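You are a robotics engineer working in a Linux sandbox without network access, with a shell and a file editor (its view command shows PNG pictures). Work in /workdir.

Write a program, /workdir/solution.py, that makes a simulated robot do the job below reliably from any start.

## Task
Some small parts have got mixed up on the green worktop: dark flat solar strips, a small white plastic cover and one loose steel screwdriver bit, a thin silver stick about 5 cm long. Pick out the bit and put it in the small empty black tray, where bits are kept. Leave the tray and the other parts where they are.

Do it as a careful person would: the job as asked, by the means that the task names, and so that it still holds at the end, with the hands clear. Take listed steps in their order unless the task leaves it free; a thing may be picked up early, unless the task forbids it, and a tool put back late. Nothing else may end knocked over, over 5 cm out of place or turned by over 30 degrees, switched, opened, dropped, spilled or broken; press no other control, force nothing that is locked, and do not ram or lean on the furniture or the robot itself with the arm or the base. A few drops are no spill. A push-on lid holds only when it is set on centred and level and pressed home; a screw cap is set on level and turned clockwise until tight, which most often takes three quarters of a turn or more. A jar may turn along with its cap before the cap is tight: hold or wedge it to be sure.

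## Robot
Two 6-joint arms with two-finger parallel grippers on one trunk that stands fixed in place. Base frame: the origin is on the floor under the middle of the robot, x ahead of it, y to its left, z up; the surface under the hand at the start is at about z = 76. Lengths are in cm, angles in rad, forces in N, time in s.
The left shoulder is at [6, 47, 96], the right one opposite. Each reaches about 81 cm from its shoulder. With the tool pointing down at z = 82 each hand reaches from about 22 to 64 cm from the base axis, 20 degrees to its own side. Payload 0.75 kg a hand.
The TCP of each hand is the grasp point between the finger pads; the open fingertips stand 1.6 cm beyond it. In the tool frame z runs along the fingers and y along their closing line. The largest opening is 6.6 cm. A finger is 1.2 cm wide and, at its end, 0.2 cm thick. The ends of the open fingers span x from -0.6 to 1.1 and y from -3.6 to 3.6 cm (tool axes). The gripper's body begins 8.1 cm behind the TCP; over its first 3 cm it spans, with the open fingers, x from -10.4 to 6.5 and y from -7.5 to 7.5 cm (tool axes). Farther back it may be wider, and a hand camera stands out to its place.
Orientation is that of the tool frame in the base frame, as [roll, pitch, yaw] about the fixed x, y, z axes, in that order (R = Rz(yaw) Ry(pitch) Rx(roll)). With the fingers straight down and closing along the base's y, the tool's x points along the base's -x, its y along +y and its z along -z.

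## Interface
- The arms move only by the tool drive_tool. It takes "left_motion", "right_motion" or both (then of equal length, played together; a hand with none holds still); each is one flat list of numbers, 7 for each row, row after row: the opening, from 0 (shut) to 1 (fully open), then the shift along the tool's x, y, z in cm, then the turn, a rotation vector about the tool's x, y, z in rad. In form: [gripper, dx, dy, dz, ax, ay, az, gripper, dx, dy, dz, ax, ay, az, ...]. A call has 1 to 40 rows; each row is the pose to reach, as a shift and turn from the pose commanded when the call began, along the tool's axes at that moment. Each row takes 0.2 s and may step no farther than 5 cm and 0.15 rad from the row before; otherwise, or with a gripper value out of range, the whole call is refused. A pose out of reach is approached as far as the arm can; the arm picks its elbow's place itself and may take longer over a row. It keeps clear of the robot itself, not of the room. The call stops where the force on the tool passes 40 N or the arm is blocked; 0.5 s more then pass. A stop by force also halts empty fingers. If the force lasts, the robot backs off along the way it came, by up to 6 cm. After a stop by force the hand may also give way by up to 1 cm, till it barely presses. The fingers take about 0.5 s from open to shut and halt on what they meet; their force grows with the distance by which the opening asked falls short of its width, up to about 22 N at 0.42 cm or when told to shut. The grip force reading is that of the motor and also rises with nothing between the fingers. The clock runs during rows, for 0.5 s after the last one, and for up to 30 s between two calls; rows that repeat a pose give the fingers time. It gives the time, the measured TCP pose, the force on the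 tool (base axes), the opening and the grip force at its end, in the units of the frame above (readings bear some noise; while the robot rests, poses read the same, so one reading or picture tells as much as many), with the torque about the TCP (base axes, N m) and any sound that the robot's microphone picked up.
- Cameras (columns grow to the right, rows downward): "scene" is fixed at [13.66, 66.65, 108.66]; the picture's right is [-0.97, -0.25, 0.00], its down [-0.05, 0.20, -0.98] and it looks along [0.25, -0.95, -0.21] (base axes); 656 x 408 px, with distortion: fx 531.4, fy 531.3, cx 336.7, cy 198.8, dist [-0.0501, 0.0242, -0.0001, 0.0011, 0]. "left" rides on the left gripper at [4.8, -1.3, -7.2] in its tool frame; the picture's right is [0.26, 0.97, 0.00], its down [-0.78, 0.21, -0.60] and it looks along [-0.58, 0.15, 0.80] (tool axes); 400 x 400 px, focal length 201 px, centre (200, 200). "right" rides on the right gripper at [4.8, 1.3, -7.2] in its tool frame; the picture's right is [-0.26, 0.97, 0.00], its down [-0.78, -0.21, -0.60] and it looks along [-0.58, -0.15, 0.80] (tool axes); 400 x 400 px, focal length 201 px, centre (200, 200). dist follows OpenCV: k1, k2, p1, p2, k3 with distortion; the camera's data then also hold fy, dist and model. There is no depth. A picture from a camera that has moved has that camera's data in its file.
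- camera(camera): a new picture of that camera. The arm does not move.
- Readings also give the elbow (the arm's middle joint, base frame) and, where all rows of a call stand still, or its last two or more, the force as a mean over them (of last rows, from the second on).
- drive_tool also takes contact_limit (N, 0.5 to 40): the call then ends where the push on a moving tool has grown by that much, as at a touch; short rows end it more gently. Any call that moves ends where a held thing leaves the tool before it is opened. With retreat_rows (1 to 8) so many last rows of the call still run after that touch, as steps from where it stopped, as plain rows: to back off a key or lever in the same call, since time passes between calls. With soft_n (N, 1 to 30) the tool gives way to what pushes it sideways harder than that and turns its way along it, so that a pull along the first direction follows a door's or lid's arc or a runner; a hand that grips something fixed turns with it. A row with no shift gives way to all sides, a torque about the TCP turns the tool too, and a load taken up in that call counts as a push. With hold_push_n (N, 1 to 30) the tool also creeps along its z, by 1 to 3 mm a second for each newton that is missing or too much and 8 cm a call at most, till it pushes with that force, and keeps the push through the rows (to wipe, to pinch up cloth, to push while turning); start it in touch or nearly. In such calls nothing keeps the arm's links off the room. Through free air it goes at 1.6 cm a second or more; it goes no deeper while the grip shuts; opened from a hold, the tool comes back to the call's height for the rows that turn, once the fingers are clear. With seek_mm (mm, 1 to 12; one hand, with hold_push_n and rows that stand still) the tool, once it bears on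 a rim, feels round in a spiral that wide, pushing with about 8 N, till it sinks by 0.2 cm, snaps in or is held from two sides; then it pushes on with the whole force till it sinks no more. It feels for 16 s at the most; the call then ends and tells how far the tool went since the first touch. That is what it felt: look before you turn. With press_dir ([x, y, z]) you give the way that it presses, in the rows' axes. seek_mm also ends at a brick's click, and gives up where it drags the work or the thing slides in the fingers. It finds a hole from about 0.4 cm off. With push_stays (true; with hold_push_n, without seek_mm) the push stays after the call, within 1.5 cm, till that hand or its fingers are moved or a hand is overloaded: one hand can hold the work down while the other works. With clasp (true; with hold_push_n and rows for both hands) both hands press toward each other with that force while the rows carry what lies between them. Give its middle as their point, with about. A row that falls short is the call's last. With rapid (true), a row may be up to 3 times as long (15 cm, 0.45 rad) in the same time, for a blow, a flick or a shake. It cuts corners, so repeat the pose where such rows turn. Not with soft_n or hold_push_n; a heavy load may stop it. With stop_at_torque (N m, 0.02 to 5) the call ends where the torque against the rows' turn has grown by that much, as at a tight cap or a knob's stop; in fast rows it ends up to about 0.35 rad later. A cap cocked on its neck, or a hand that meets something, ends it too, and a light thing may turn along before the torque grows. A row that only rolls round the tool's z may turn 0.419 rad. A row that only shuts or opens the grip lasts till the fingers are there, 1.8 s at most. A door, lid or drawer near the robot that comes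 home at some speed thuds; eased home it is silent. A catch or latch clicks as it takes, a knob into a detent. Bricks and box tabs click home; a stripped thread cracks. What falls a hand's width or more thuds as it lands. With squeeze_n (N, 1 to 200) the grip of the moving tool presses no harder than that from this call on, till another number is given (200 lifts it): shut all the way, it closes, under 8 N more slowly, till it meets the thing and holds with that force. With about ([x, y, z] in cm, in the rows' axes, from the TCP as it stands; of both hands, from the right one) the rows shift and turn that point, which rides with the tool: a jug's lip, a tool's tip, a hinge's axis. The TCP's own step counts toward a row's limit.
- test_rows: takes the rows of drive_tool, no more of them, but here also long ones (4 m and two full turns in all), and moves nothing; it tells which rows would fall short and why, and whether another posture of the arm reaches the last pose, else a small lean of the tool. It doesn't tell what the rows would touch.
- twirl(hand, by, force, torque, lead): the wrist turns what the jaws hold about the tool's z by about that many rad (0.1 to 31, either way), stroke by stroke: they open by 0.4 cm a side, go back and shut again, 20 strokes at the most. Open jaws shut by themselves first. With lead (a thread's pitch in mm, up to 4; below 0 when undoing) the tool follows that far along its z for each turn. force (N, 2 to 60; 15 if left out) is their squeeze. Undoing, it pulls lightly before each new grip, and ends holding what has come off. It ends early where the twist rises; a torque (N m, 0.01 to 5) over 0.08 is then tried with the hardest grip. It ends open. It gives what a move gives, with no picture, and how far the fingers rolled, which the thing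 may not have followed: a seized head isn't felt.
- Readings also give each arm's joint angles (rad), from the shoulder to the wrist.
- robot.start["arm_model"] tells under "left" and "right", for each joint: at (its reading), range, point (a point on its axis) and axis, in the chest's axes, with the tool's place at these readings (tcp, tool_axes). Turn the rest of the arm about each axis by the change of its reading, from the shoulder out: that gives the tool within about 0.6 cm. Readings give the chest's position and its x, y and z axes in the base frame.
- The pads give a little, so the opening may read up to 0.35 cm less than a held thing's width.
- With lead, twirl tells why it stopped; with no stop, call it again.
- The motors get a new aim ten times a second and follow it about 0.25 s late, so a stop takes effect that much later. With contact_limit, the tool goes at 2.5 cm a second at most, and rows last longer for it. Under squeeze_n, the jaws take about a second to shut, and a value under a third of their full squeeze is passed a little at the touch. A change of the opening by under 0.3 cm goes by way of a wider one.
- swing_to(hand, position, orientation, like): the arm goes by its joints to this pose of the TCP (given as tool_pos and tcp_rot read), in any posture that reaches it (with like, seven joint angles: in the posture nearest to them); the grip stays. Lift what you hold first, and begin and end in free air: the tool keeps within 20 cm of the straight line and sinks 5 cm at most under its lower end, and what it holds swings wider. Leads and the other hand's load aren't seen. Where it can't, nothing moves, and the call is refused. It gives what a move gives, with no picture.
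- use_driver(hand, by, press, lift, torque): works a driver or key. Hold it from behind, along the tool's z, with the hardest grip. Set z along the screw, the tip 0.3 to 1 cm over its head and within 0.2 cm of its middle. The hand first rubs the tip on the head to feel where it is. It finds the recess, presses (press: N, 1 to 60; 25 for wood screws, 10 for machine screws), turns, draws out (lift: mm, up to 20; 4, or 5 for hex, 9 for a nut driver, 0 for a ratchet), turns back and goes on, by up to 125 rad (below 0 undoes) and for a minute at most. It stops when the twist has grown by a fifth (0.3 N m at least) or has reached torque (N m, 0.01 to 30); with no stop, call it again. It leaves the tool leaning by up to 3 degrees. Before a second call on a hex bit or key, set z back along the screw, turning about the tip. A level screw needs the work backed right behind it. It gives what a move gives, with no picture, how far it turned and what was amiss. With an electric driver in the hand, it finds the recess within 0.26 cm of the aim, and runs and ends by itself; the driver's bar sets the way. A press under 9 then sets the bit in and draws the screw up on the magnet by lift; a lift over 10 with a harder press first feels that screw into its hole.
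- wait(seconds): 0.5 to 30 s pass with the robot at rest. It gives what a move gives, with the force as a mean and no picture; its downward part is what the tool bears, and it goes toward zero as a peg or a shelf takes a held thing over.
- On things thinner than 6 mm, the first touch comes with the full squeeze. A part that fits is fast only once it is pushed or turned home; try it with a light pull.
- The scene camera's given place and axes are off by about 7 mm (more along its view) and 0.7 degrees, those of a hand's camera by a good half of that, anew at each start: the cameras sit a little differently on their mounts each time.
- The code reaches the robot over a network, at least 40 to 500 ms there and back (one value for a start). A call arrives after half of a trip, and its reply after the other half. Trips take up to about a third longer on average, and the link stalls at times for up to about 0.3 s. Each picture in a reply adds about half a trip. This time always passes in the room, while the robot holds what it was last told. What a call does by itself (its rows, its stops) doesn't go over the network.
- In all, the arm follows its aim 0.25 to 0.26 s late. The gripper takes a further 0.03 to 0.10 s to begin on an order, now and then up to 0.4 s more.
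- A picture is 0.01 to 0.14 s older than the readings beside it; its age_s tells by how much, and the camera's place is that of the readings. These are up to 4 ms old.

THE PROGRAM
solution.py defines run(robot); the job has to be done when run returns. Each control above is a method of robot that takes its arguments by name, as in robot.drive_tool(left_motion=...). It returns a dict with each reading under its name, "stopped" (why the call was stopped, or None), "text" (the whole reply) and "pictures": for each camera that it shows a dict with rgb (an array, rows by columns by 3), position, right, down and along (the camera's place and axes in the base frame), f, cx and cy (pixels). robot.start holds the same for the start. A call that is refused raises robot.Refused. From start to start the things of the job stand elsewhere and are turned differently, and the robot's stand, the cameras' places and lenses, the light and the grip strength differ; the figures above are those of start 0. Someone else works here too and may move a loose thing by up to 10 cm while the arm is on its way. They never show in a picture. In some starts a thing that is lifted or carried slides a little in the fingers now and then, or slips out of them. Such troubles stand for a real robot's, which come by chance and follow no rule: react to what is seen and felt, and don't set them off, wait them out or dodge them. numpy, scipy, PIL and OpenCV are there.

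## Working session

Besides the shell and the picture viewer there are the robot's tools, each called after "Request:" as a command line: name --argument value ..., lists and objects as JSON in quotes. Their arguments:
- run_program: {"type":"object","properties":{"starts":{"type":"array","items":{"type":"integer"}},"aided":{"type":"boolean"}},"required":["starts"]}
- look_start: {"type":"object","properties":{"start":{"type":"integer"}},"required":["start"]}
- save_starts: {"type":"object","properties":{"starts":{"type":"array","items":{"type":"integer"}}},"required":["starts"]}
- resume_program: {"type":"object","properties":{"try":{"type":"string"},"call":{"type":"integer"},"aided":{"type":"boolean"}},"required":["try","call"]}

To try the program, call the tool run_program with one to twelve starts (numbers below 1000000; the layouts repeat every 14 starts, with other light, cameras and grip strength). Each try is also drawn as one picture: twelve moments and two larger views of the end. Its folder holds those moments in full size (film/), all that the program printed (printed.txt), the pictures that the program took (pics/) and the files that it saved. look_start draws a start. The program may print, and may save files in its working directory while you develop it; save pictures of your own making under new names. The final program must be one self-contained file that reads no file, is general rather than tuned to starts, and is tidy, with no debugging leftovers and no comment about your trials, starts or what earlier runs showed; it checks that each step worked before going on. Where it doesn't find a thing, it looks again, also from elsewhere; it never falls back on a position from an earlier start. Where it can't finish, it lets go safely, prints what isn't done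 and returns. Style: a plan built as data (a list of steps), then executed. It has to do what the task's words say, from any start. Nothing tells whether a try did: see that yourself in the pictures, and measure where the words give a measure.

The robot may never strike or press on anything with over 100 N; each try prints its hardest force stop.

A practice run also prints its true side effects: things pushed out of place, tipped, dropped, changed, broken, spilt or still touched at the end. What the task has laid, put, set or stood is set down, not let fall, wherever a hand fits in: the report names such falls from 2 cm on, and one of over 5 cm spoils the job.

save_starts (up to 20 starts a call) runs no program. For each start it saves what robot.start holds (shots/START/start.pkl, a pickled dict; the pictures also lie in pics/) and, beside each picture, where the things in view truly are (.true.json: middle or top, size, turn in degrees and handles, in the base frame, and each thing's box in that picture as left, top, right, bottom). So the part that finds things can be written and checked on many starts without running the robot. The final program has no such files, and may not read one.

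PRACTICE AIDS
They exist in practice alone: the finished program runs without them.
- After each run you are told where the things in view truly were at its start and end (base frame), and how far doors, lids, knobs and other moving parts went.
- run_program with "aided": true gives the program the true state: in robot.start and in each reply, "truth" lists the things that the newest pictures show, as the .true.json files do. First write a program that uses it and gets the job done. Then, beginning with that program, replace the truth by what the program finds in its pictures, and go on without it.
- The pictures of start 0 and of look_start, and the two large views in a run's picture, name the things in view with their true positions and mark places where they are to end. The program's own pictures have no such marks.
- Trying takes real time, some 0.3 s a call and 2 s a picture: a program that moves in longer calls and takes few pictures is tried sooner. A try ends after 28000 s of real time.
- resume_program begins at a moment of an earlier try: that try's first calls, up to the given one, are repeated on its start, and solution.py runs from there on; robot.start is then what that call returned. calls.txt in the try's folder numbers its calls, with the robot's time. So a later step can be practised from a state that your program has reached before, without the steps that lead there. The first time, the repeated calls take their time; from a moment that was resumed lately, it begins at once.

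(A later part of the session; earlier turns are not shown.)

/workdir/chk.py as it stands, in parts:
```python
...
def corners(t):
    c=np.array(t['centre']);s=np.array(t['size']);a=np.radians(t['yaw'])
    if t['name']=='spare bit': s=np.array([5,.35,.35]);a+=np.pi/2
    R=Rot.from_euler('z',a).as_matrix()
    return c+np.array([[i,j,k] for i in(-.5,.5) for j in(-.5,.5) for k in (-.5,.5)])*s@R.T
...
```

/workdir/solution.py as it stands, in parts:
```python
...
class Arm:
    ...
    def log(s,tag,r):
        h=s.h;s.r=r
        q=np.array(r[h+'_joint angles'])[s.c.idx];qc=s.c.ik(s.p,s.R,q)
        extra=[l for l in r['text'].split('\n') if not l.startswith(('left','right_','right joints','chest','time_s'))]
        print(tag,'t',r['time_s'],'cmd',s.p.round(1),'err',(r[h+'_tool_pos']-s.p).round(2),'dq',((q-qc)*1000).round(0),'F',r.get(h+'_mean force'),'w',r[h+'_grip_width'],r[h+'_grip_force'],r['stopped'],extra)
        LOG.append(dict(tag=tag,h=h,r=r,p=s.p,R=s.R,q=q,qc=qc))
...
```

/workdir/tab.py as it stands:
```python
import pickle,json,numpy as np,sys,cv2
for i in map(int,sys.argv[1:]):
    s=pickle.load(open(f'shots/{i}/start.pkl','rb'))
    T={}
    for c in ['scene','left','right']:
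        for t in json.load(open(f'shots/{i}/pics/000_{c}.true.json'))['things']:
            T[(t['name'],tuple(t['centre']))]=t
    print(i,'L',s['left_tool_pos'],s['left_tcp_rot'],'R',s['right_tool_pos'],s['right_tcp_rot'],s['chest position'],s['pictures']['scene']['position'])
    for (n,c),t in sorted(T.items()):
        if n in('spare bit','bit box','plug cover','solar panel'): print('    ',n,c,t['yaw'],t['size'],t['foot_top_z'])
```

View /workdir/pics/sheet.png

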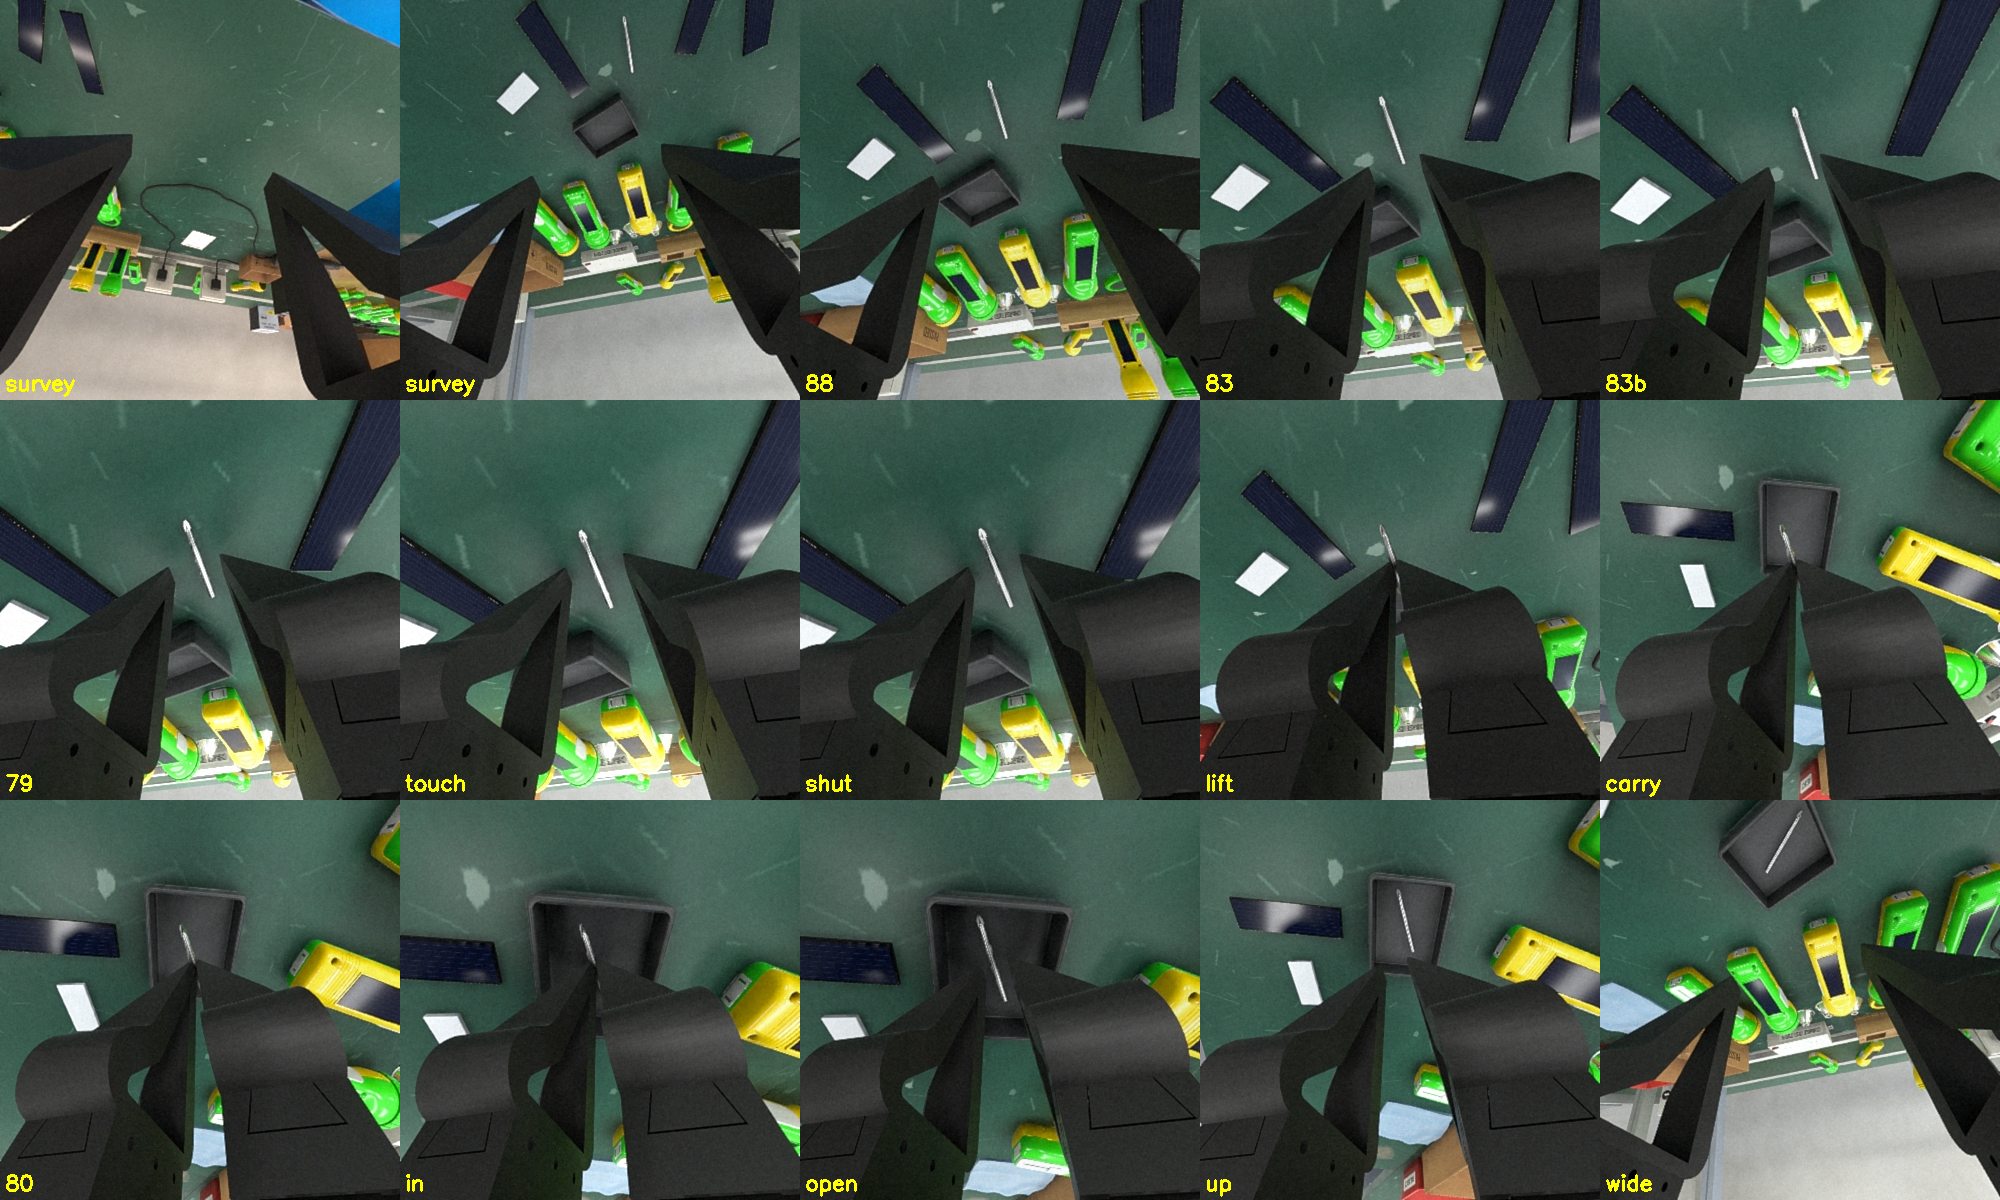

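```bash
cd /workdir; python3 - <<'E'
import pickle,sys,cv2,numpy as np
rows=[]
for s in (1,2,3):
    L=pickle.load(open(f'runs/003_start{s}/log.pkl','rb'))
    P={e['tag']:e['r']['pictures'][e['pic']]['rgb'] for e in L if e.get('pic') in('left','right')}
    ims=[]
    for t in ('79','lift','carry','80'):
        im=P[t][50:210,120:280]
        ims.append(cv2.resize((255*(im/255.)**.7).astype(np.uint8)[...,::-1],None,fx=3,fy=3,interpolation=cv2.INTER_NEAREST))
    rows.append(np.hstack(ims))
cv2.imwrite('pics/zoom.png',np.vstack(rows))
E
```

```text
(no output)
```

View /workdir/pics/zoom.png

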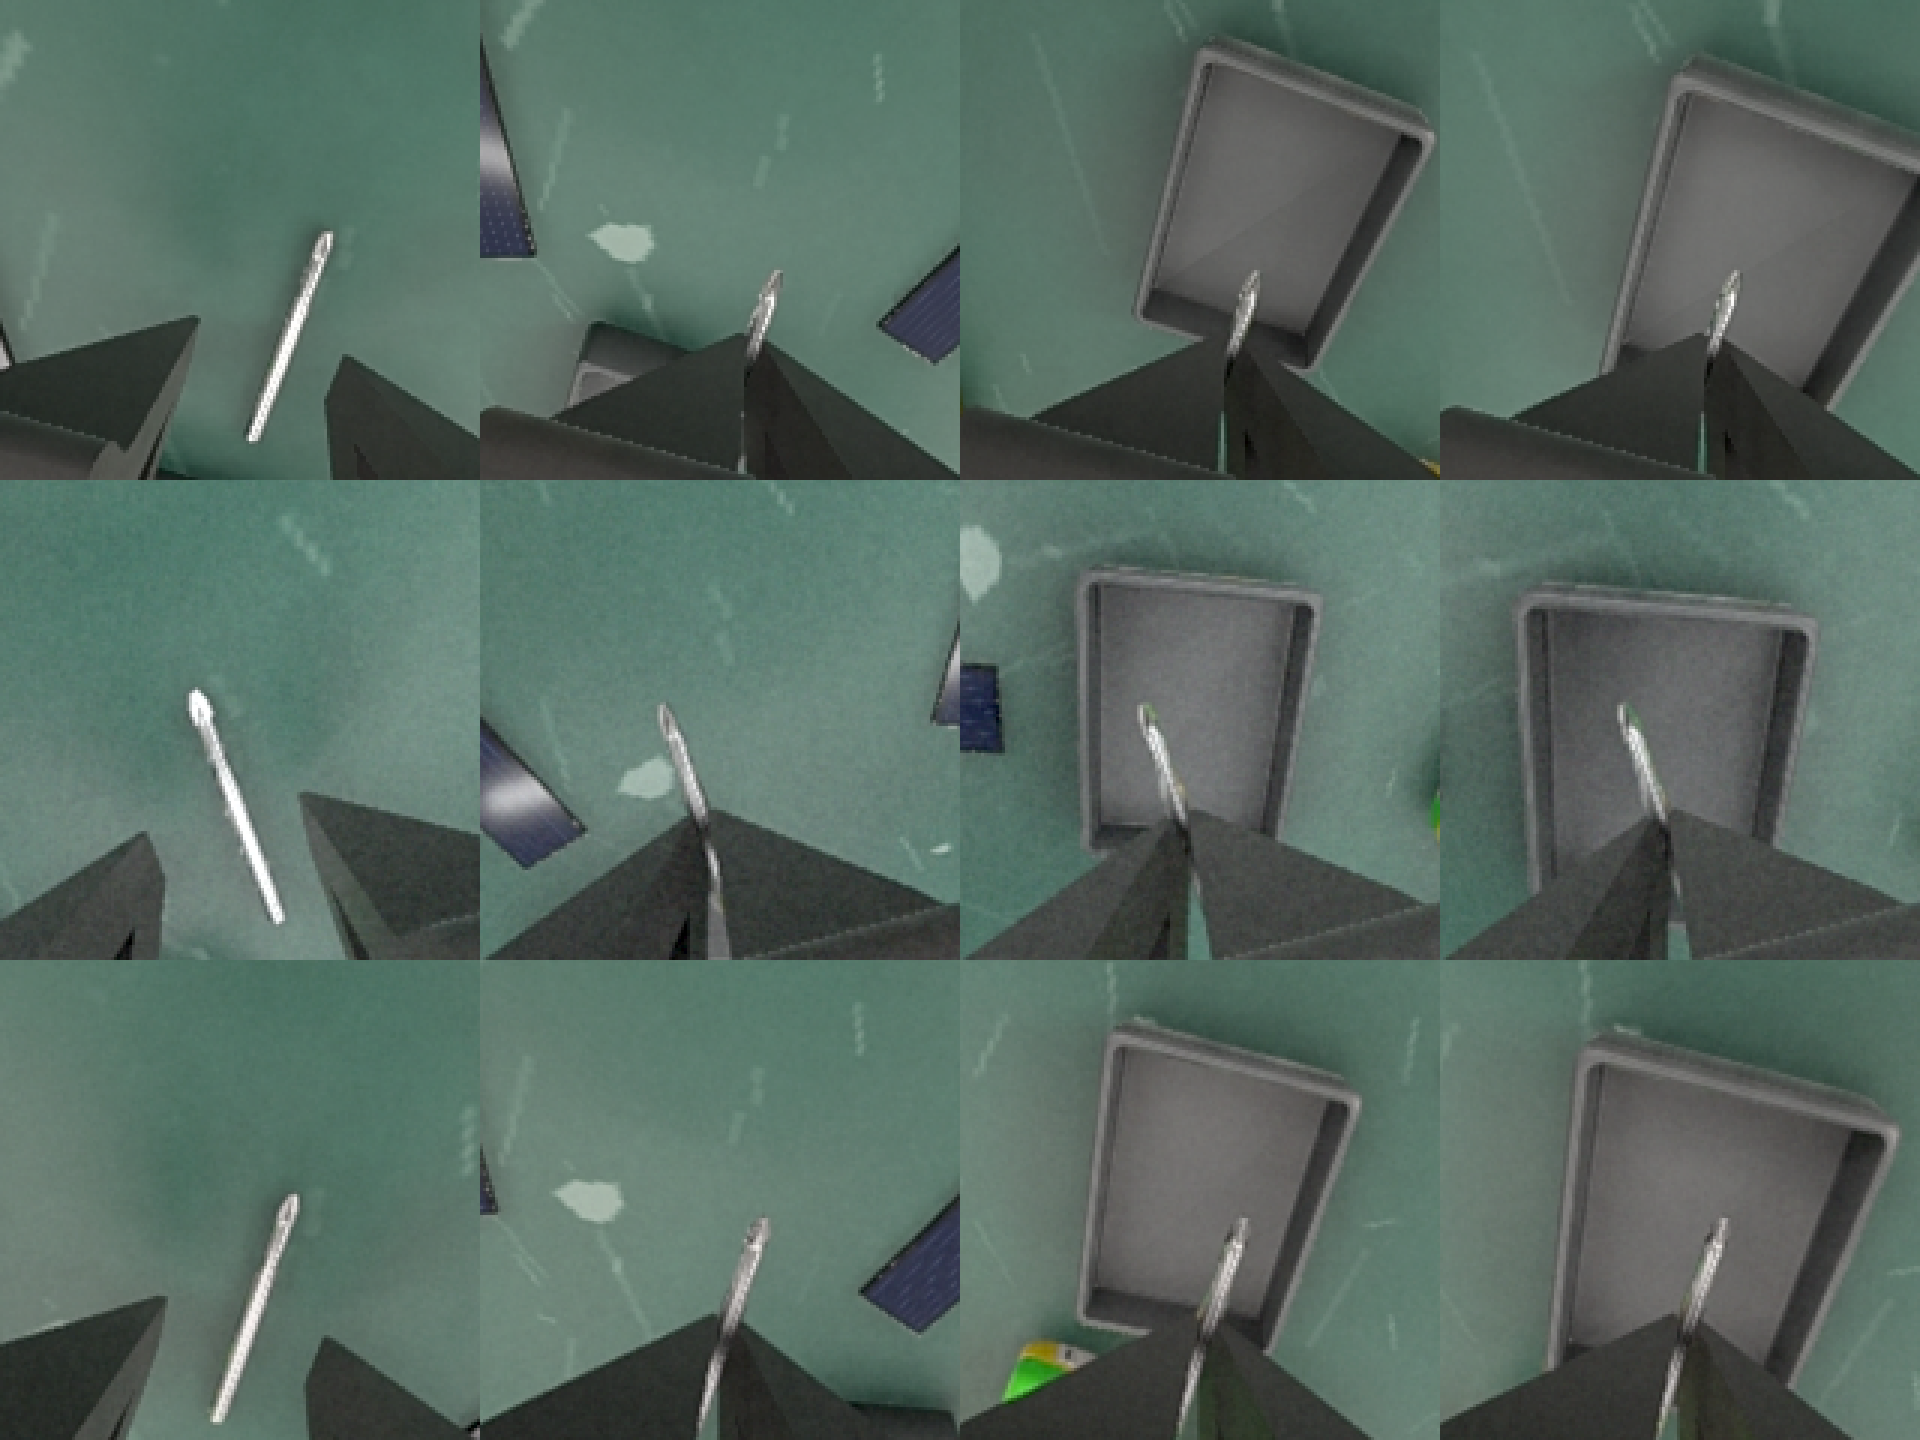

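```bash
cd /workdir; cat > truecam.py <<'E'
import pickle,sys,cv2,numpy as np
from scipy.spatial.transform import Rotation as Rot
from scipy.optimize import least_squares
from scipy.ndimage import map_coordinates
from chk import corners
def green(rgb):
    f=cv2.GaussianBlur(rgb.astype(np.float32),(0,0),.8)
    return (f[...,1]-np.maximum(f[...,0],f[...,2]*.9))/(f[...,1]+10)
def fit(p,truth,tcp,x0=None,draw=False):
    R0=np.c_[p['right'],p['down'],p['along']];G=np.clip(green(p['rgb']),0,.15)
    lum=cv2.GaussianBlur(p['rgb'].astype(np.float32).mean(2),(0,0),.8)
    T=[corners(t) for t in truth if t['name'] in('bit box','plug cover','solar panel')]
    def proj(P,x):
        Q=Rot.from_rotvec(x[3:]).as_matrix();pos=tcp+x[:3]+Q@(p['position']-tcp)
        q=(P-pos)@(Q@R0);return q[:,:2]/q[:,2:]*p['f']+199.5,q[:,2]
    x=np.zeros(6) if x0 is None else x0.copy()
    for rad in (22,16,10,6,4,3,3):
        P=[];N=[];U=[]
        for C in T:
            u,z=proj(C,x)
            if z.min()<1: continue
            h=cv2.convexHull(u.astype(np.float32),returnPoints=False)[:,0];c=u.mean(0)
            for i,j in zip(h,np.roll(h,-1)):
                if np.linalg.norm(C[i]-C[j])<1: continue
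                k=int(np.linalg.norm(C[i]-C[j])/.3);S=C[i]+np.linspace(.1,.9,k)[:,None]*(C[j]-C[i])
                d=u[j]-u[i];n=np.array([d[1],-d[0]])/np.linalg.norm(d)
                if n@(u[i]-c)<0:n=-n
                v,_=proj(S,x);o=np.arange(-rad,rad+.1,.25)
                q=v[:,None]+o[None,:,None]*n
                def smp(I,k): w=q+k*n;return map_coordinates(I,[w[...,1],w[...,0]],order=1,cval=np.nan)
                e=smp(G,1)-smp(G,-1);ok=~np.isnan(e).any(1);e=np.nan_to_num(e)
                b=e.argmax(1);ok&=(e.max(1)>.05)&(b>0)&(b<len(o)-1)
                P+=list(S[ok]);N+=[n]*ok.sum();U+=list(q[np.arange(k),b][ok])
        if len(P)<20:return None,0,0
        P,N,U=map(np.array,(P,N,U))
        f=lambda x:np.r_[((proj(P,x)[0]-U)*N).sum(1),x[:3]/1.,x[3:]/.1]
        o=least_squares(f,x,loss='cauchy',f_scale=max(.7,rad/6));x=o.x
    r=o.fun[:-6]
    return x,(np.abs(r)<1).sum(),np.median(np.abs(r))
if __name__=='__main__':
  for d in sys.argv[1:]:
    L=pickle.load(open(d+'/log.pkl','rb'));x=None;last=None;print(d)
    for e in L:
        if e.get('pic') in('left','right'):
            h=e['pic'];r=e['r']
            c=[fit(r['pictures'][h],r['truth'],np.array(r[h+'_tool_pos']),x0) for x0 in (None,x)]
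            x1,n,m=max(c,key=lambda a:a[1])
            if x1 is None: continue
            x=x1
            print(h,e['tag'].ljust(7),'dtcp',x[:3].round(2),'drot',np.degrees(x[3:]).round(1),n,round(m,2),r[h+'_tool_pos'])
E
python3 truecam.py runs/003_start[123]
```

```text
runs/003_start1Traceback (most recent call last):
  File "/workdir/truecam.py", line 46, in <module>
    c=[fit(r['pictures'][h],r['truth'],np.array(r[h+'_tool_pos']),x0) for x0 in (None,x)]
                                                ~^^^^^^^^^^^^^^^
KeyError: 'right_tool_pos'
```

```bash
cd /workdir; python3 - <<'E'
import pickle
L=pickle.load(open('runs/003_start1/log.pkl','rb'))
print(L[1]['r'].keys(),L[1]['r']['text']);print(L[0]['r']['text'])
E
sed -i "s/        if e.get('pic') in('left','right'):/        if 'pic' not in e: last=e['r']\n        if e.get('pic') in('left','right'):/; s/np.array(r\[h+'_tool_pos'\])/np.array(last[h+'_tool_pos'])/; s/round(m,2),r\[h/round(m,2),last[h/" truecam.py; python3 truecam.py runs/003_start[123]
```

```text
dict_keys(['stopped', 'text', 'taken', 'truth', 'pictures']) taken
time_s: 1.5
left_tool_pos: [32.54, 13.99, 99.39]
left_tcp_rot: [3.133, -0.005, 3.14]
left_ft_force: [-2.4, 3.6, -1.1]
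left_torque: [-0.06, -0.16, -0.01]
left_grip_width: 6.59
left_grip_force: 0.2
left_joint angles: [0.894, 0.239, 0.0, 1.478, 0.0, 1.435, 0.892]
left_elbow: [14.09, 37.01, 123.66]
right_tool_pos: [32.04, -25.95, 99.0]
right_tcp_rot: [-3.12, 0.272, -3.138]
right_ft_force: [9.5, 8.7, 2.2]
right_torque: [-0.22, 0.3, -0.08]
right_grip_width: 6.59
right_grip_force: 0.1
right_joint angles: [0.805, -0.164, 0.0, 2.018, -0.232, 1.124, 0.885]
right_elbow: [6.69, -46.31, 126.61]
chest position: [0.01, -0.01, 96.01]
chest axes: [[1.0, 0.0, 0.0], [0.0, 1.0, 0.0], [0.0, 0.0, 1.0]]
runs/003_start1
right survey  dtcp [-0.47 -0.09 -0.39] drot [-0.8  4.3 -3.5] 64 0.23 [32.04, -25.95, 99.0]
left survey  dtcp [-3.45 -1.12  0.53] drot [-0.  -9.2 -1.5] 125 0.5 [37.74, 8.5, 95.35]
left 88      dtcp [-1.09 -1.1   0.88] drot [-0.8 -3.4 -0.4] 220 0.58 [33.44, 2.44, 87.37]
left 83      dtcp [-0.91 -0.92  0.95] drot [-1.7 -2.4 -1. ] 171 0.47 [33.56, 2.1, 82.83]
left 83b     dtcp [-0.85 -0.91  0.87] drot [-1.6 -2.5 -1.2] 161 0.28 [33.5, 2.37, 81.98]
left 79      dtcp [-1.33 -0.86  0.94] drot [-3.4 -2.3 -1.3] 139 0.34 [33.53, 2.24, 78.75]
left touch   dtcp [-1.45 -0.91  0.95] drot [-3.2 -2.2 -1.4] 115 0.28 [33.55, 2.05, 77.55]
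left shut    dtcp [-1.47 -0.93  0.99] drot [-3.4 -2.2 -1.4] 117 0.3 [33.61, 1.62, 77.59]
left lift    dtcp [-0.81 -1.37  0.74] drot [-0.1 -2.4 -0.2] 146 0.56 [33.29, 2.53, 84.25]
left carry   dtcp [-1.15 -0.8   1.24] drot [-0.8 -3.  -0.3] 87 0.26 [41.55, 0.95, 86.52]
left 80      dtcp [-1.46 -0.16  1.22] drot [-6.3 -4.6 -2.6] 66 0.52 [41.76, 0.69, 83.02]
left in      dtcp [-1.02 -1.02  0.9 ] drot [ 1.9 -2.  -1. ] 33 0.2 [41.87, 0.76, 78.92]
left open    dtcp [-0.95 -0.9   1.03] drot [ 0.6 -3.6  1.2] 38 0.36 [41.91, 0.68, 78.85]
left up      dtcp [-1.1  -0.66  1.27] drot [-1.5 -2.9 -0.7] 103 0.48 [41.43, 1.3, 85.99]
left wide    dtcp [-1.88 -1.42  1.37] drot [-0.1 -4.1 -0.9] 71 0.26 [41.69, 1.13, 90.38]
runs/003_start2
left survey  dtcp [ 3.5   1.72 -1.23] drot [-6.3  4.6 -1.5] 96 0.47 [32.0, 25.76, 99.2]
right survey  dtcp [-1.49  0.25  0.08] drot [ 2.  -1.6 -2. ] 218 0.5 [37.73, -7.92, 95.89]
right 88      dtcp [-0.77  0.3   0.31] drot [ 1.7 -0.5 -2.5] 209 0.55 [38.22, -3.36, 87.26]
right 83      dtcp [-0.59  0.24  0.15] drot [ 1.4 -1.  -2.7] 160 0.5 [38.4, -2.93, 82.77]
right 83b     dtcp [-0.66 -0.13  0.4 ] drot [ 3.4 -0.3 -1.6] 136 0.38 [38.24, -3.53, 80.85]
right 79      dtcp [-0.56 -0.11  0.4 ] drot [ 3.3  0.1 -1.6] 94 0.35 [38.41, -3.21, 78.69]
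right touch   dtcp [-0.55 -0.15  0.39] drot [ 3.2  0.1 -1.8] 71 0.5 [38.48, -2.99, 77.75]
right shut    dtcp [-0.52 -0.07  0.39] drot [ 3.   0.3 -1.7] 76 0.5 [38.5, -3.03, 77.78]
right lift    dtcp [-0.35  0.45  0.15] drot [ 0.8  0.8 -3.2] 150 0.48 [38.25, -3.56, 84.35]
right carry   dtcp [-0.31  0.32  0.75] drot [ 2.4 -0.2 -2. ] 177 0.46 [46.45, -7.79, 86.62]
right 80      dtcp [-0.19  0.37  0.67] drot [ 2.2  0.1 -2.2] 137 0.53 [46.67, -7.57, 83.2]
right in      dtcp [-0.24  0.63  0.64] drot [-1.  -2.8 -1.9] 70 0.77 [46.56, -7.69, 78.88]
right open    dtcp [-0.23  0.57  0.66] drot [-0.4 -2.3 -2.1] 75 0.65 [46.6, -7.66, 78.83]
right up      dtcp [-0.29  0.27  0.76] drot [ 2.6 -0.3 -2.1] 176 0.49 [46.07, -8.17, 86.01]
right wide    dtcp [-1.72 -0.51  0.44] drot [ 4.7 -3.2 -1.5] 66 0.25 [46.46, -7.77, 90.72]
runs/003_start3
right survey  dtcp [-1.41  0.81  0.99] drot [ 0.6 -2.7 -5. ] 55 0.22 [31.95, -25.84, 99.06]
left survey  dtcp [-0.8  -0.64 -0.21] drot [ 0.2 -2.4  0.5] 204 0.49 [37.72, 8.56, 95.27]
left 88      dtcp [-0.55 -0.59 -0.33] drot [ 0.7 -2.   0.7] 179 0.53 [37.99, 7.34, 87.23]
left 83      dtcp [-0.47 -0.57 -0.39] drot [ 0.6 -1.8  0.6] 124 0.53 [38.24, 6.97, 82.64]
left 83b     dtcp [-0.31 -0.64 -0.44] drot [ 0.8 -1.2  0.4] 114 0.5 [38.41, 7.4, 81.83]
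left 79      dtcp [-0.09 -0.57 -0.52] drot [ 0.8 -3.9 -1.1] 75 0.71 [38.48, 7.2, 78.74]
left touch   dtcp [ 0.26 -0.54 -0.73] drot [ 1.7 -1.3  0.5] 75 0.5 [38.48, 7.15, 77.78]
left shut    dtcp [-0.46 -0.34 -0.38] drot [-0.8 -3.1 -0.6] 62 0.77 [38.59, 7.07, 77.78]
left lift    dtcp [-0.48 -0.57 -0.33] drot [ 0.7 -1.6  0.7] 131 0.73 [38.31, 7.52, 84.53]
left carry   dtcp [-0.96 -0.43 -0.11] drot [ 1.6 -4.2 -0.1] 101 0.53 [48.17, 14.75, 86.57]
left 80      dtcp [-0.67  0.04  0.03] drot [-3.  -1.7  0.6] 85 0.29 [48.46, 14.53, 83.05]
left in      dtcp [-0.76 -0.19  0.06] drot [-2.7 -3.  -0. ] 58 0.33 [48.57, 14.47, 79.02]
left open    dtcp [-0.77 -0.19  0.06] drot [-3.2 -3.7 -1.4] 60 0.56 [48.58, 14.47, 79.01]
left up      dtcp [-1.02 -0.48 -0.1 ] drot [ 2.  -4.5 -0.1] 109 0.45 [48.05, 14.87, 86.33]
left wide    dtcp [-0.63 -0.76 -0.03] drot [ 1.1 -2.1  0.3] 68 0.17 [48.31, 14.92, 91.0]
```

```bash
cd /workdir; python3 - <<'E'
import pickle,sys,cv2,numpy as np
L=pickle.load(open(f'runs/003_start2/log.pkl','rb'))
P={e['tag']:e['r']['pictures'][e['pic']]['rgb'] for e in L if e.get('pic') in('left','right')}
ims=[]
for t in ('88','79','up','carry'):
    im=cv2.resize((255*(P[t]/255.)**.55).astype(np.uint8)[100:,:,::-1],None,fx=2.4,fy=2.4,interpolation=cv2.INTER_CUBIC)
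    for k in range(0,400,50):
        cv2.line(im,(int(k*2.4),0),(int(k*2.4),960),(0,255,255),1);cv2.putText(im,str(k),(int(k*2.4)+2,12),0,.4,(0,0,255))
        cv2.line(im,(0,int((k-100)*2.4)),(960,int((k-100)*2.4)),(0,255,255),1);cv2.putText(im,str(k),(2,int((k-100)*2.4)+12),0,.4,(0,0,255))
    ims.append(im)
cv2.imwrite('pics/zoom.png',np.vstack([np.hstack(ims[:2]),np.hstack(ims[2:])]))
# camera in tool frame as given
from scipy.spatial.transform import Rotation as Rot
for i in range(4):
    s=pickle.load(open(f'shots/{i}/start.pkl','rb'))
    for h in('left','right'):
        p=s['pictures'][h];R=Rot.from_euler('xyz',s[h+'_tcp_rot']).as_matrix()
        print(h,(R.T@(p['position']-s[h+'_tool_pos'])).round(2),(R.T@p['right']).round(3),(R.T@p['along']).round(3),p['f'])
E
```

```text
left [ 4.87 -1.2  -7.23] [0.257 0.966 0.001] [-0.576  0.152  0.803] 201.2
right [ 4.93  1.25 -7.26] [-0.256  0.967  0.001] [-0.576 -0.153  0.803] 201.2
left [ 4.9  -1.3  -7.22] [ 0.256  0.967 -0.002] [-0.577  0.154  0.802] 201.2
right [ 4.8   1.16 -7.24] [-0.256  0.967 -0.002] [-0.579 -0.151  0.802] 201.2
left [ 4.86 -1.37 -7.22] [ 0.254  0.967 -0.001] [-0.577  0.153  0.802] 201.2
right [ 4.78  1.25 -7.24] [-0.257  0.967 -0.002] [-0.577 -0.152  0.803] 201.2
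left [ 4.82 -1.38 -7.22] [ 0.256  0.967 -0.   ] [-0.577  0.153  0.803] 201.2
right [ 4.73  1.3  -7.23] [-0.255  0.967  0.   ] [-0.576 -0.152  0.803] 201.2
```

View /workdir/pics/zoom.png

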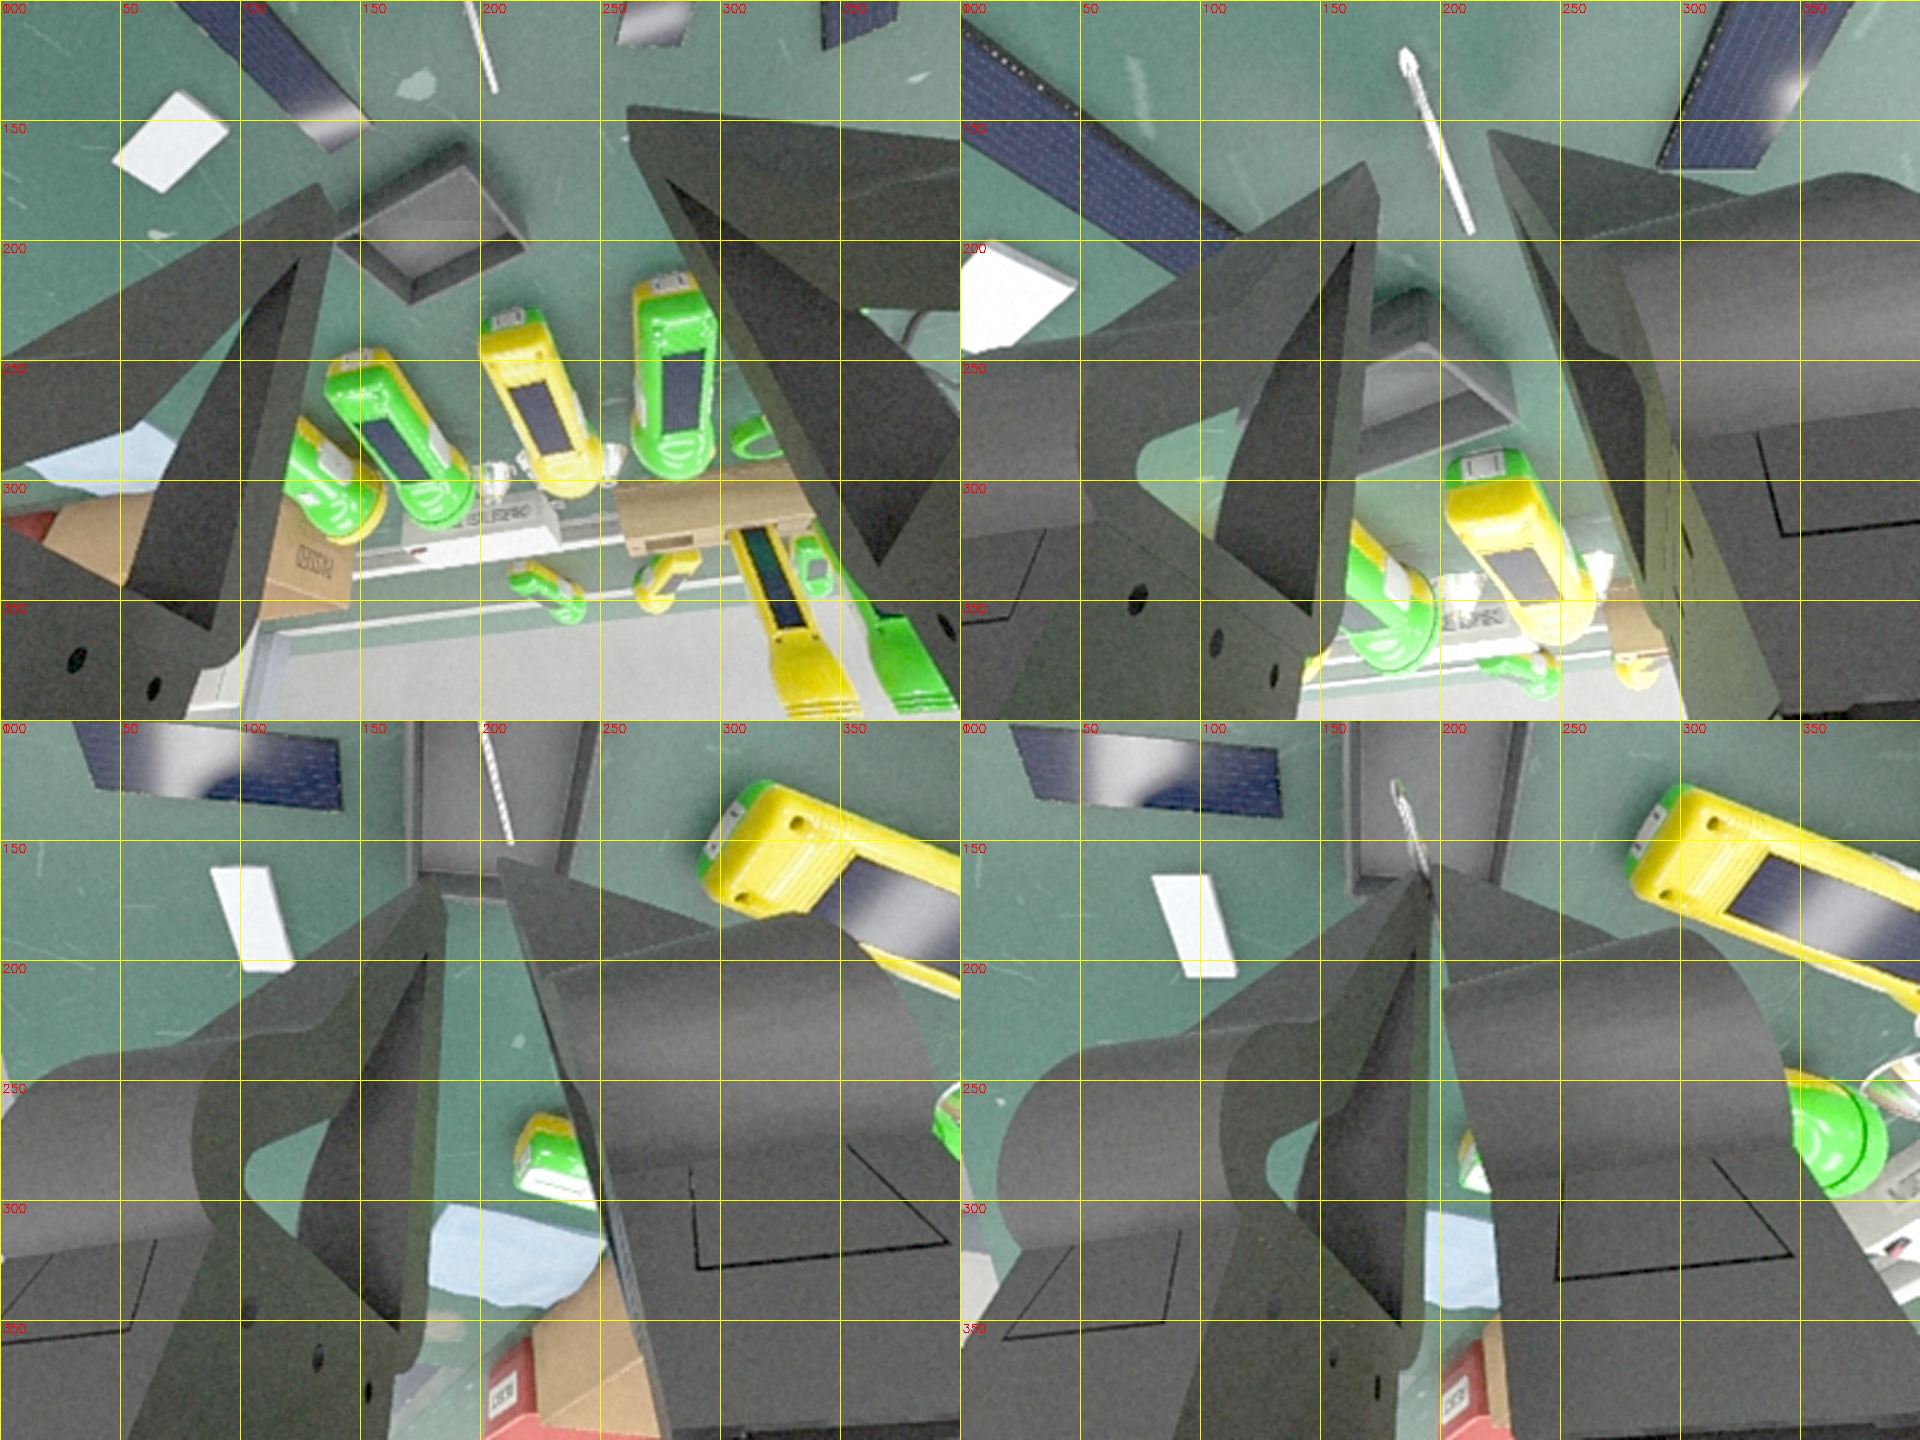

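Request:
save_starts --starts '[20,21,22,23,24,25,26,27,28,29,30,31,32,33,34,35,36,37,38,39]'

```text
shots/20: start.pkl, pics/000_scene.true.json, pics/000_right.true.json, pics/000_left.true.json
shots/21: start.pkl, pics/000_scene.true.json, pics/000_right.true.json, pics/000_left.true.json
shots/22: start.pkl, pics/000_scene.true.json, pics/000_right.true.json, pics/000_left.true.json
shots/23: start.pkl, pics/000_scene.true.json, pics/000_right.true.json, pics/000_left.true.json
shots/24: start.pkl, pics/000_scene.true.json, pics/000_right.true.json, pics/000_left.true.json
shots/25: start.pkl, pics/000_scene.true.json, pics/000_right.true.json, pics/000_left.true.json
shots/26: start.pkl, pics/000_scene.true.json, pics/000_right.true.json, pics/000_left.true.json
shots/27: start.pkl, pics/000_scene.true.json, pics/000_right.true.json, pics/000_left.true.json
shots/28: start.pkl, pics/000_scene.true.json, pics/000_right.true.json, pics/000_left.true.json
shots/29: start.pkl, pics/000_scene.true.json, pics/000_right.true.json, pics/000_left.true.json
shots/30: start.pkl, pics/000_scene.true.json, pics/000_right.true.json, pics/000_left.true.json
shots/31: start.pkl, pics/000_scene.true.json, pics/000_right.true.json, pics/000_left.true.json
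shots/32: start.pkl, pics/000_scene.true.json, pics/000_right.true.json, pics/000_left.true.json
shots/33: start.pkl, pics/000_scene.true.json, pics/000_right.true.json, pics/000_left.true.json
shots/34: start.pkl, pics/000_scene.true.json, pics/000_right.true.json, pics/000_left.true.json
shots/35: start.pkl, pics/000_scene.true.json, pics/000_right.true.json, pics/000_left.true.json
shots/36: start.pkl, pics/000_scene.true.json, pics/000_right.true.json, pics/000_left.true.json
shots/37: start.pkl, pics/000_scene.true.json, pics/000_right.true.json, pics/000_left.true.json
shots/38: start.pkl, pics/000_scene.true.json, pics/000_right.true.json, pics/000_left.true.json
shots/39: start.pkl, pics/000_scene.true.json, pics/000_right.true.json, pics/000_left.true.json
```

Request:
save_starts --starts '[40,41,42,43,44,45,46,47,48,49,50,51,52,53,54,55,56,57,58,59]'

```text
shots/40: start.pkl, pics/000_scene.true.json, pics/000_right.true.json, pics/000_left.true.json
shots/41: start.pkl, pics/000_scene.true.json, pics/000_right.true.json, pics/000_left.true.json
shots/42: start.pkl, pics/000_scene.true.json, pics/000_right.true.json, pics/000_left.true.json
shots/43: start.pkl, pics/000_scene.true.json, pics/000_right.true.json, pics/000_left.true.json
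shots/44: start.pkl, pics/000_scene.true.json, pics/000_right.true.json, pics/000_left.true.json
shots/45: start.pkl, pics/000_scene.true.json, pics/000_right.true.json, pics/000_left.true.json
shots/46: start.pkl, pics/000_scene.true.json, pics/000_right.true.json, pics/000_left.true.json
shots/47: start.pkl, pics/000_scene.true.json, pics/000_right.true.json, pics/000_left.true.json
shots/48: start.pkl, pics/000_scene.true.json, pics/000_right.true.json, pics/000_left.true.json
shots/49: start.pkl, pics/000_scene.true.json, pics/000_right.true.json, pics/000_left.true.json
shots/50: start.pkl, pics/000_scene.true.json, pics/000_right.true.json, pics/000_left.true.json
shots/51: start.pkl, pics/000_scene.true.json, pics/000_right.true.json, pics/000_left.true.json
shots/52: start.pkl, pics/000_scene.true.json, pics/000_right.true.json, pics/000_left.true.json
shots/53: start.pkl, pics/000_scene.true.json, pics/000_right.true.json, pics/000_left.true.json
shots/54: start.pkl, pics/000_scene.true.json, pics/000_right.true.json, pics/000_left.true.json
shots/55: start.pkl, pics/000_scene.true.json, pics/000_right.true.json, pics/000_left.true.json
shots/56: start.pkl, pics/000_scene.true.json, pics/000_right.true.json, pics/000_left.true.json
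shots/57: start.pkl, pics/000_scene.true.json, pics/000_right.true.json, pics/000_left.true.json
shots/58: start.pkl, pics/000_scene.true.json, pics/000_right.true.json, pics/000_left.true.json
shots/59: start.pkl, pics/000_scene.true.json, pics/000_right.true.json, pics/000_left.true.json
```

```bash
cd /workdir; cat > tips.py <<'E'
import pickle,sys,cv2,numpy as np
from scipy.ndimage import map_coordinates
from scipy.optimize import least_squares
# right camera, fully open
POLY=[np.array([[70,211],[132,176],[139,191],[127,252]],float),np.array([[330,151],[261,144],[263,162],[295,216]],float)]
def tips(rgbs,flip):
    G=np.max([cv2.GaussianBlur(r[...,1].astype(np.float32),(0,0),.8) for r in rgbs],0)
    if flip:G=G[:,::-1]
    G=np.minimum(G,np.percentile(G[100:170,150:250],50))
    out=[]
    for k,P in enumerate(POLY):
        S=[];N=[]
        for a,b in zip(P[:-1],P[1:]):
            n=np.array([b[1]-a[1],a[0]-b[0]])/np.linalg.norm(b-a)*(1 if k==0 else -1)
            m=int(np.linalg.norm(b-a)/2);S+=list(a+np.linspace(.03,.97,m)[:,None]*(b-a));N+=[n]*m
        S,N=np.array(S),np.array(N);c=np.zeros(2)
        for rad,st in((30,1),(1.5,.25)):
            o=np.arange(-rad,rad+.01,st);D=c+np.stack(np.meshgrid(o,o),-1).reshape(-1,2)
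            f=lambda w:map_coordinates(G,[w[...,1],w[...,0]],order=1)
            sc=(f(D[:,None]+S+1.5*N)-f(D[:,None]+S-1.5*N)).mean(1);c=D[sc.argmax()]
        out.append(np.r_[P[1]+c,sc.max()/G.max()])
    return np.array(out)
if __name__=='__main__':
    A=[]
    for i in range(60):
        s=pickle.load(open(f'shots/{i}/start.pkl','rb'))
        for h in('left','right'):
            A.append(tips([s['pictures'][h]['rgb']],h=='left').ravel())
    A=np.array(A);np.set_printoptions(suppress=True,precision=2)
    print(np.c_[A,A[:,3]-A[:,0],A[:,4]-A[:,1]][:30]);print(np.median(A[0::2],0),np.median(A[1::2],0),A.mean(0),A.std(0),A.min(0),A.max(0))
    R=np.array([[-.256,.967,0],[0,0,0],[-.577,-.152,.803]]);R[1]=np.cross(R[2],R[0]);c0=np.array([4.8,1.3,-7.2])
    def pr(P,c): q=R@(P-c);return q[:2]/q[2]*201.2+199.5
    m=A.mean(0)
    o=least_squares(lambda x:np.r_[pr(np.array([x[0],-x[1],x[2]]),c0)-m[:2],pr(x,c0)-m[3:5]],[.5,3.3,1.6]);print('tip',o.x,o.fun);T=o.x
    C=[]
    for a in A:
        o=least_squares(lambda c:np.r_[pr(T*[1,-1,1],c)-a[:2],pr(T,c)-a[3:5]],c0);C.append(np.r_[o.x-c0,np.abs(o.fun).max()])
    C=np.array(C);print(C[:8],C.std(0),np.abs(C).max(0))
E
python3 tips.py; python3 tab.py $(seq 20 59) | grep -E "bit" | awk '{$1=$1};1' | sort | uniq -c
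```

```text
[[129.75 174.5    0.55 289.5  148.5    0.24 159.75 -26.  ]
 [133.   174.25   0.39 258.75 143.     0.35 125.75 -31.25]
 [131.25 175.75   0.57 251.   144.75   0.2  119.75 -31.  ]
 [135.25 179.5    0.41 271.25 145.     0.38 136.   -34.5 ]
 [129.   169.25   0.44 262.25 131.25   0.26 133.25 -38.  ]
 [133.   174.25   0.42 256.75 142.75   0.31 123.75 -31.5 ]
 [135.5  183.75   0.51 265.25 152.25   0.33 129.75 -31.5 ]
 [135.75 166.5    0.35 270.25 130.25   0.31 134.5  -36.25]
 [135.25 165.5    0.47 262.25 131.5    0.29 127.   -34.  ]
 [140.   178.25   0.48 268.25 147.25   0.37 128.25 -31.  ]
 [135.5  176.75   0.52 266.75 142.75   0.31 131.25 -34.  ]
 [133.25 168.     0.36 266.75 131.75   0.27 133.5  -36.25]
 [127.25 168.     0.42 254.25 134.5    0.32 127.   -33.5 ]
 [131.25 177.     0.42 258.25 145.75   0.27 127.   -31.25]
 [131.   182.     0.5  257.75 151.5    0.19 126.75 -30.5 ]
 [130.75 169.5    0.34 257.5  137.     0.27 126.75 -32.5 ]
 [137.25 178.75   0.49 264.25 146.5    0.42 127.   -32.25]
 [146.75 170.     0.27 264.25 147.     0.35 117.5  -23.  ]
 [133.25 169.25   0.49 254.25 138.25   0.26 121.   -31.  ]
 [130.75 166.     0.32 266.75 152.75   0.22 136.   -13.25]
 [128.25 178.25   0.56 268.75 147.25   0.29 140.5  -31.  ]
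 [129.5  178.75   0.43 259.75 148.75   0.2  130.25 -30.  ]
 [143.5  181.75   0.5  272.75 150.     0.31 129.25 -31.75]
 [136.   166.25   0.34 267.75 131.5    0.34 131.75 -34.75]
 [136.75 172.5    0.51 260.25 138.75   0.28 123.5  -33.75]
 [133.5  174.75   0.39 265.25 141.75   0.33 131.75 -33.  ]
 [132.25 171.     0.48 260.25 134.5    0.28 128.   -36.5 ]
 [128.   175.     0.4  264.25 139.5    0.31 136.25 -35.5 ]
 [129.75 167.     0.46 256.5  132.25   0.27 126.75 -34.75]
 [136.75 177.75   0.45 268.25 146.75   0.4  131.5  -31.  ]]
[131.25 174.38   0.49 262.25 141.5    0.28] [132.25 174.75   0.39 262.5  142.62   0.3 ] [132.39 174.31   0.43 262.35 141.84   0.3 ] [5.51 5.99 0.07 6.66 7.38 0.05] [119.25 162.25   0.15 247.75 126.     0.19] [148.5  190.25   0.57 289.5  160.5    0.43]
tip [0.89 3.17 1.54] [-0.07 -0.29  0.06  0.26]
[[-0.4  -0.59  1.52  6.19]
 [ 0.13  0.11 -0.27  0.2 ]
 [ 0.31  0.41 -0.62  0.83]
 [ 0.05 -0.26  0.48  0.86]
 [-0.43 -0.03  0.07  2.19]
 [ 0.17  0.17 -0.4   0.55]
 [ 0.41 -0.04  0.25  0.37]
 [-0.41 -0.37  0.02  1.17]] [0.33 0.25 0.39 1.24] [0.94 0.68 1.52 9.87]
      3 bit box (41.5, 1.6, 77.1) -66.0 [7.5, 6.0, 2.2] [76.0, 78.2]
      3 bit box (41.7, 0.9, 77.1) -8.0 [7.5, 6.0, 2.2] [76.0, 78.2]
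      3 bit box (42.5, -17.9, 77.1) -44.0 [7.5, 6.0, 2.2] [76.0, 78.2]
      3 bit box (43.0, 0.7, 77.1) -178.0 [7.5, 6.0, 2.2] [76.0, 78.2]
      3 bit box (43.1, -10.5, 77.1) -95.0 [7.5, 6.0, 2.2] [76.0, 78.2]
      3 bit box (43.4, 14.0, 77.1) -16.0 [7.5, 6.0, 2.2] [76.0, 78.2]
      3 bit box (46.3, 6.8, 77.1) 109.0 [7.5, 6.0, 2.2] [76.0, 78.2]
      3 bit box (46.5, -7.7, 77.1) 105.0 [7.5, 6.0, 2.2] [76.0, 78.2]
      2 bit box (47.1, -3.0, 77.1) -127.0 [7.5, 6.0, 2.2] [76.0, 78.2]
      3 bit box (47.3, 5.9, 77.1) 92.0 [7.5, 6.0, 2.2] [76.0, 78.2]
      2 bit box (48.0, -1.2, 77.1) -175.0 [7.5, 6.0, 2.2] [76.0, 78.2]
      3 bit box (48.4, 14.7, 77.1) 9.0 [7.5, 6.0, 2.2] [76.0, 78.2]
      3 bit box (48.4, 17.0, 77.1) 18.0 [7.5, 6.0, 2.2] [76.0, 78.2]
      3 bit box (52.1, 7.1, 77.1) 164.0 [7.5, 6.0, 2.2] [76.0, 78.2]
      9 spare bit (33.5, -3.0, 76.2) -90.0 [0.4, 0.3, 5.0] [75.9, 76.4]
      6 spare bit (33.5, 2.0, 76.2) -90.0 [0.4, 0.3, 5.0] [75.9, 76.4]
      3 spare bit (33.5, 7.0, 76.2) -90.0 [0.4, 0.3, 5.0] [75.9, 76.4]
      7 spare bit (38.5, -3.0, 76.2) -90.0 [0.4, 0.3, 5.0] [75.9, 76.4]
      6 spare bit (38.5, 2.0, 76.2) -90.0 [0.4, 0.3, 5.0] [75.9, 76.4]
      6 spare bit (38.5, 7.0, 76.2) -90.0 [0.4, 0.3, 5.0] [75.9, 76.4]
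      3 spare bit (43.5, 2.0, 76.2) -90.0 [0.4, 0.3, 5.0] [75.9, 76.4]
```

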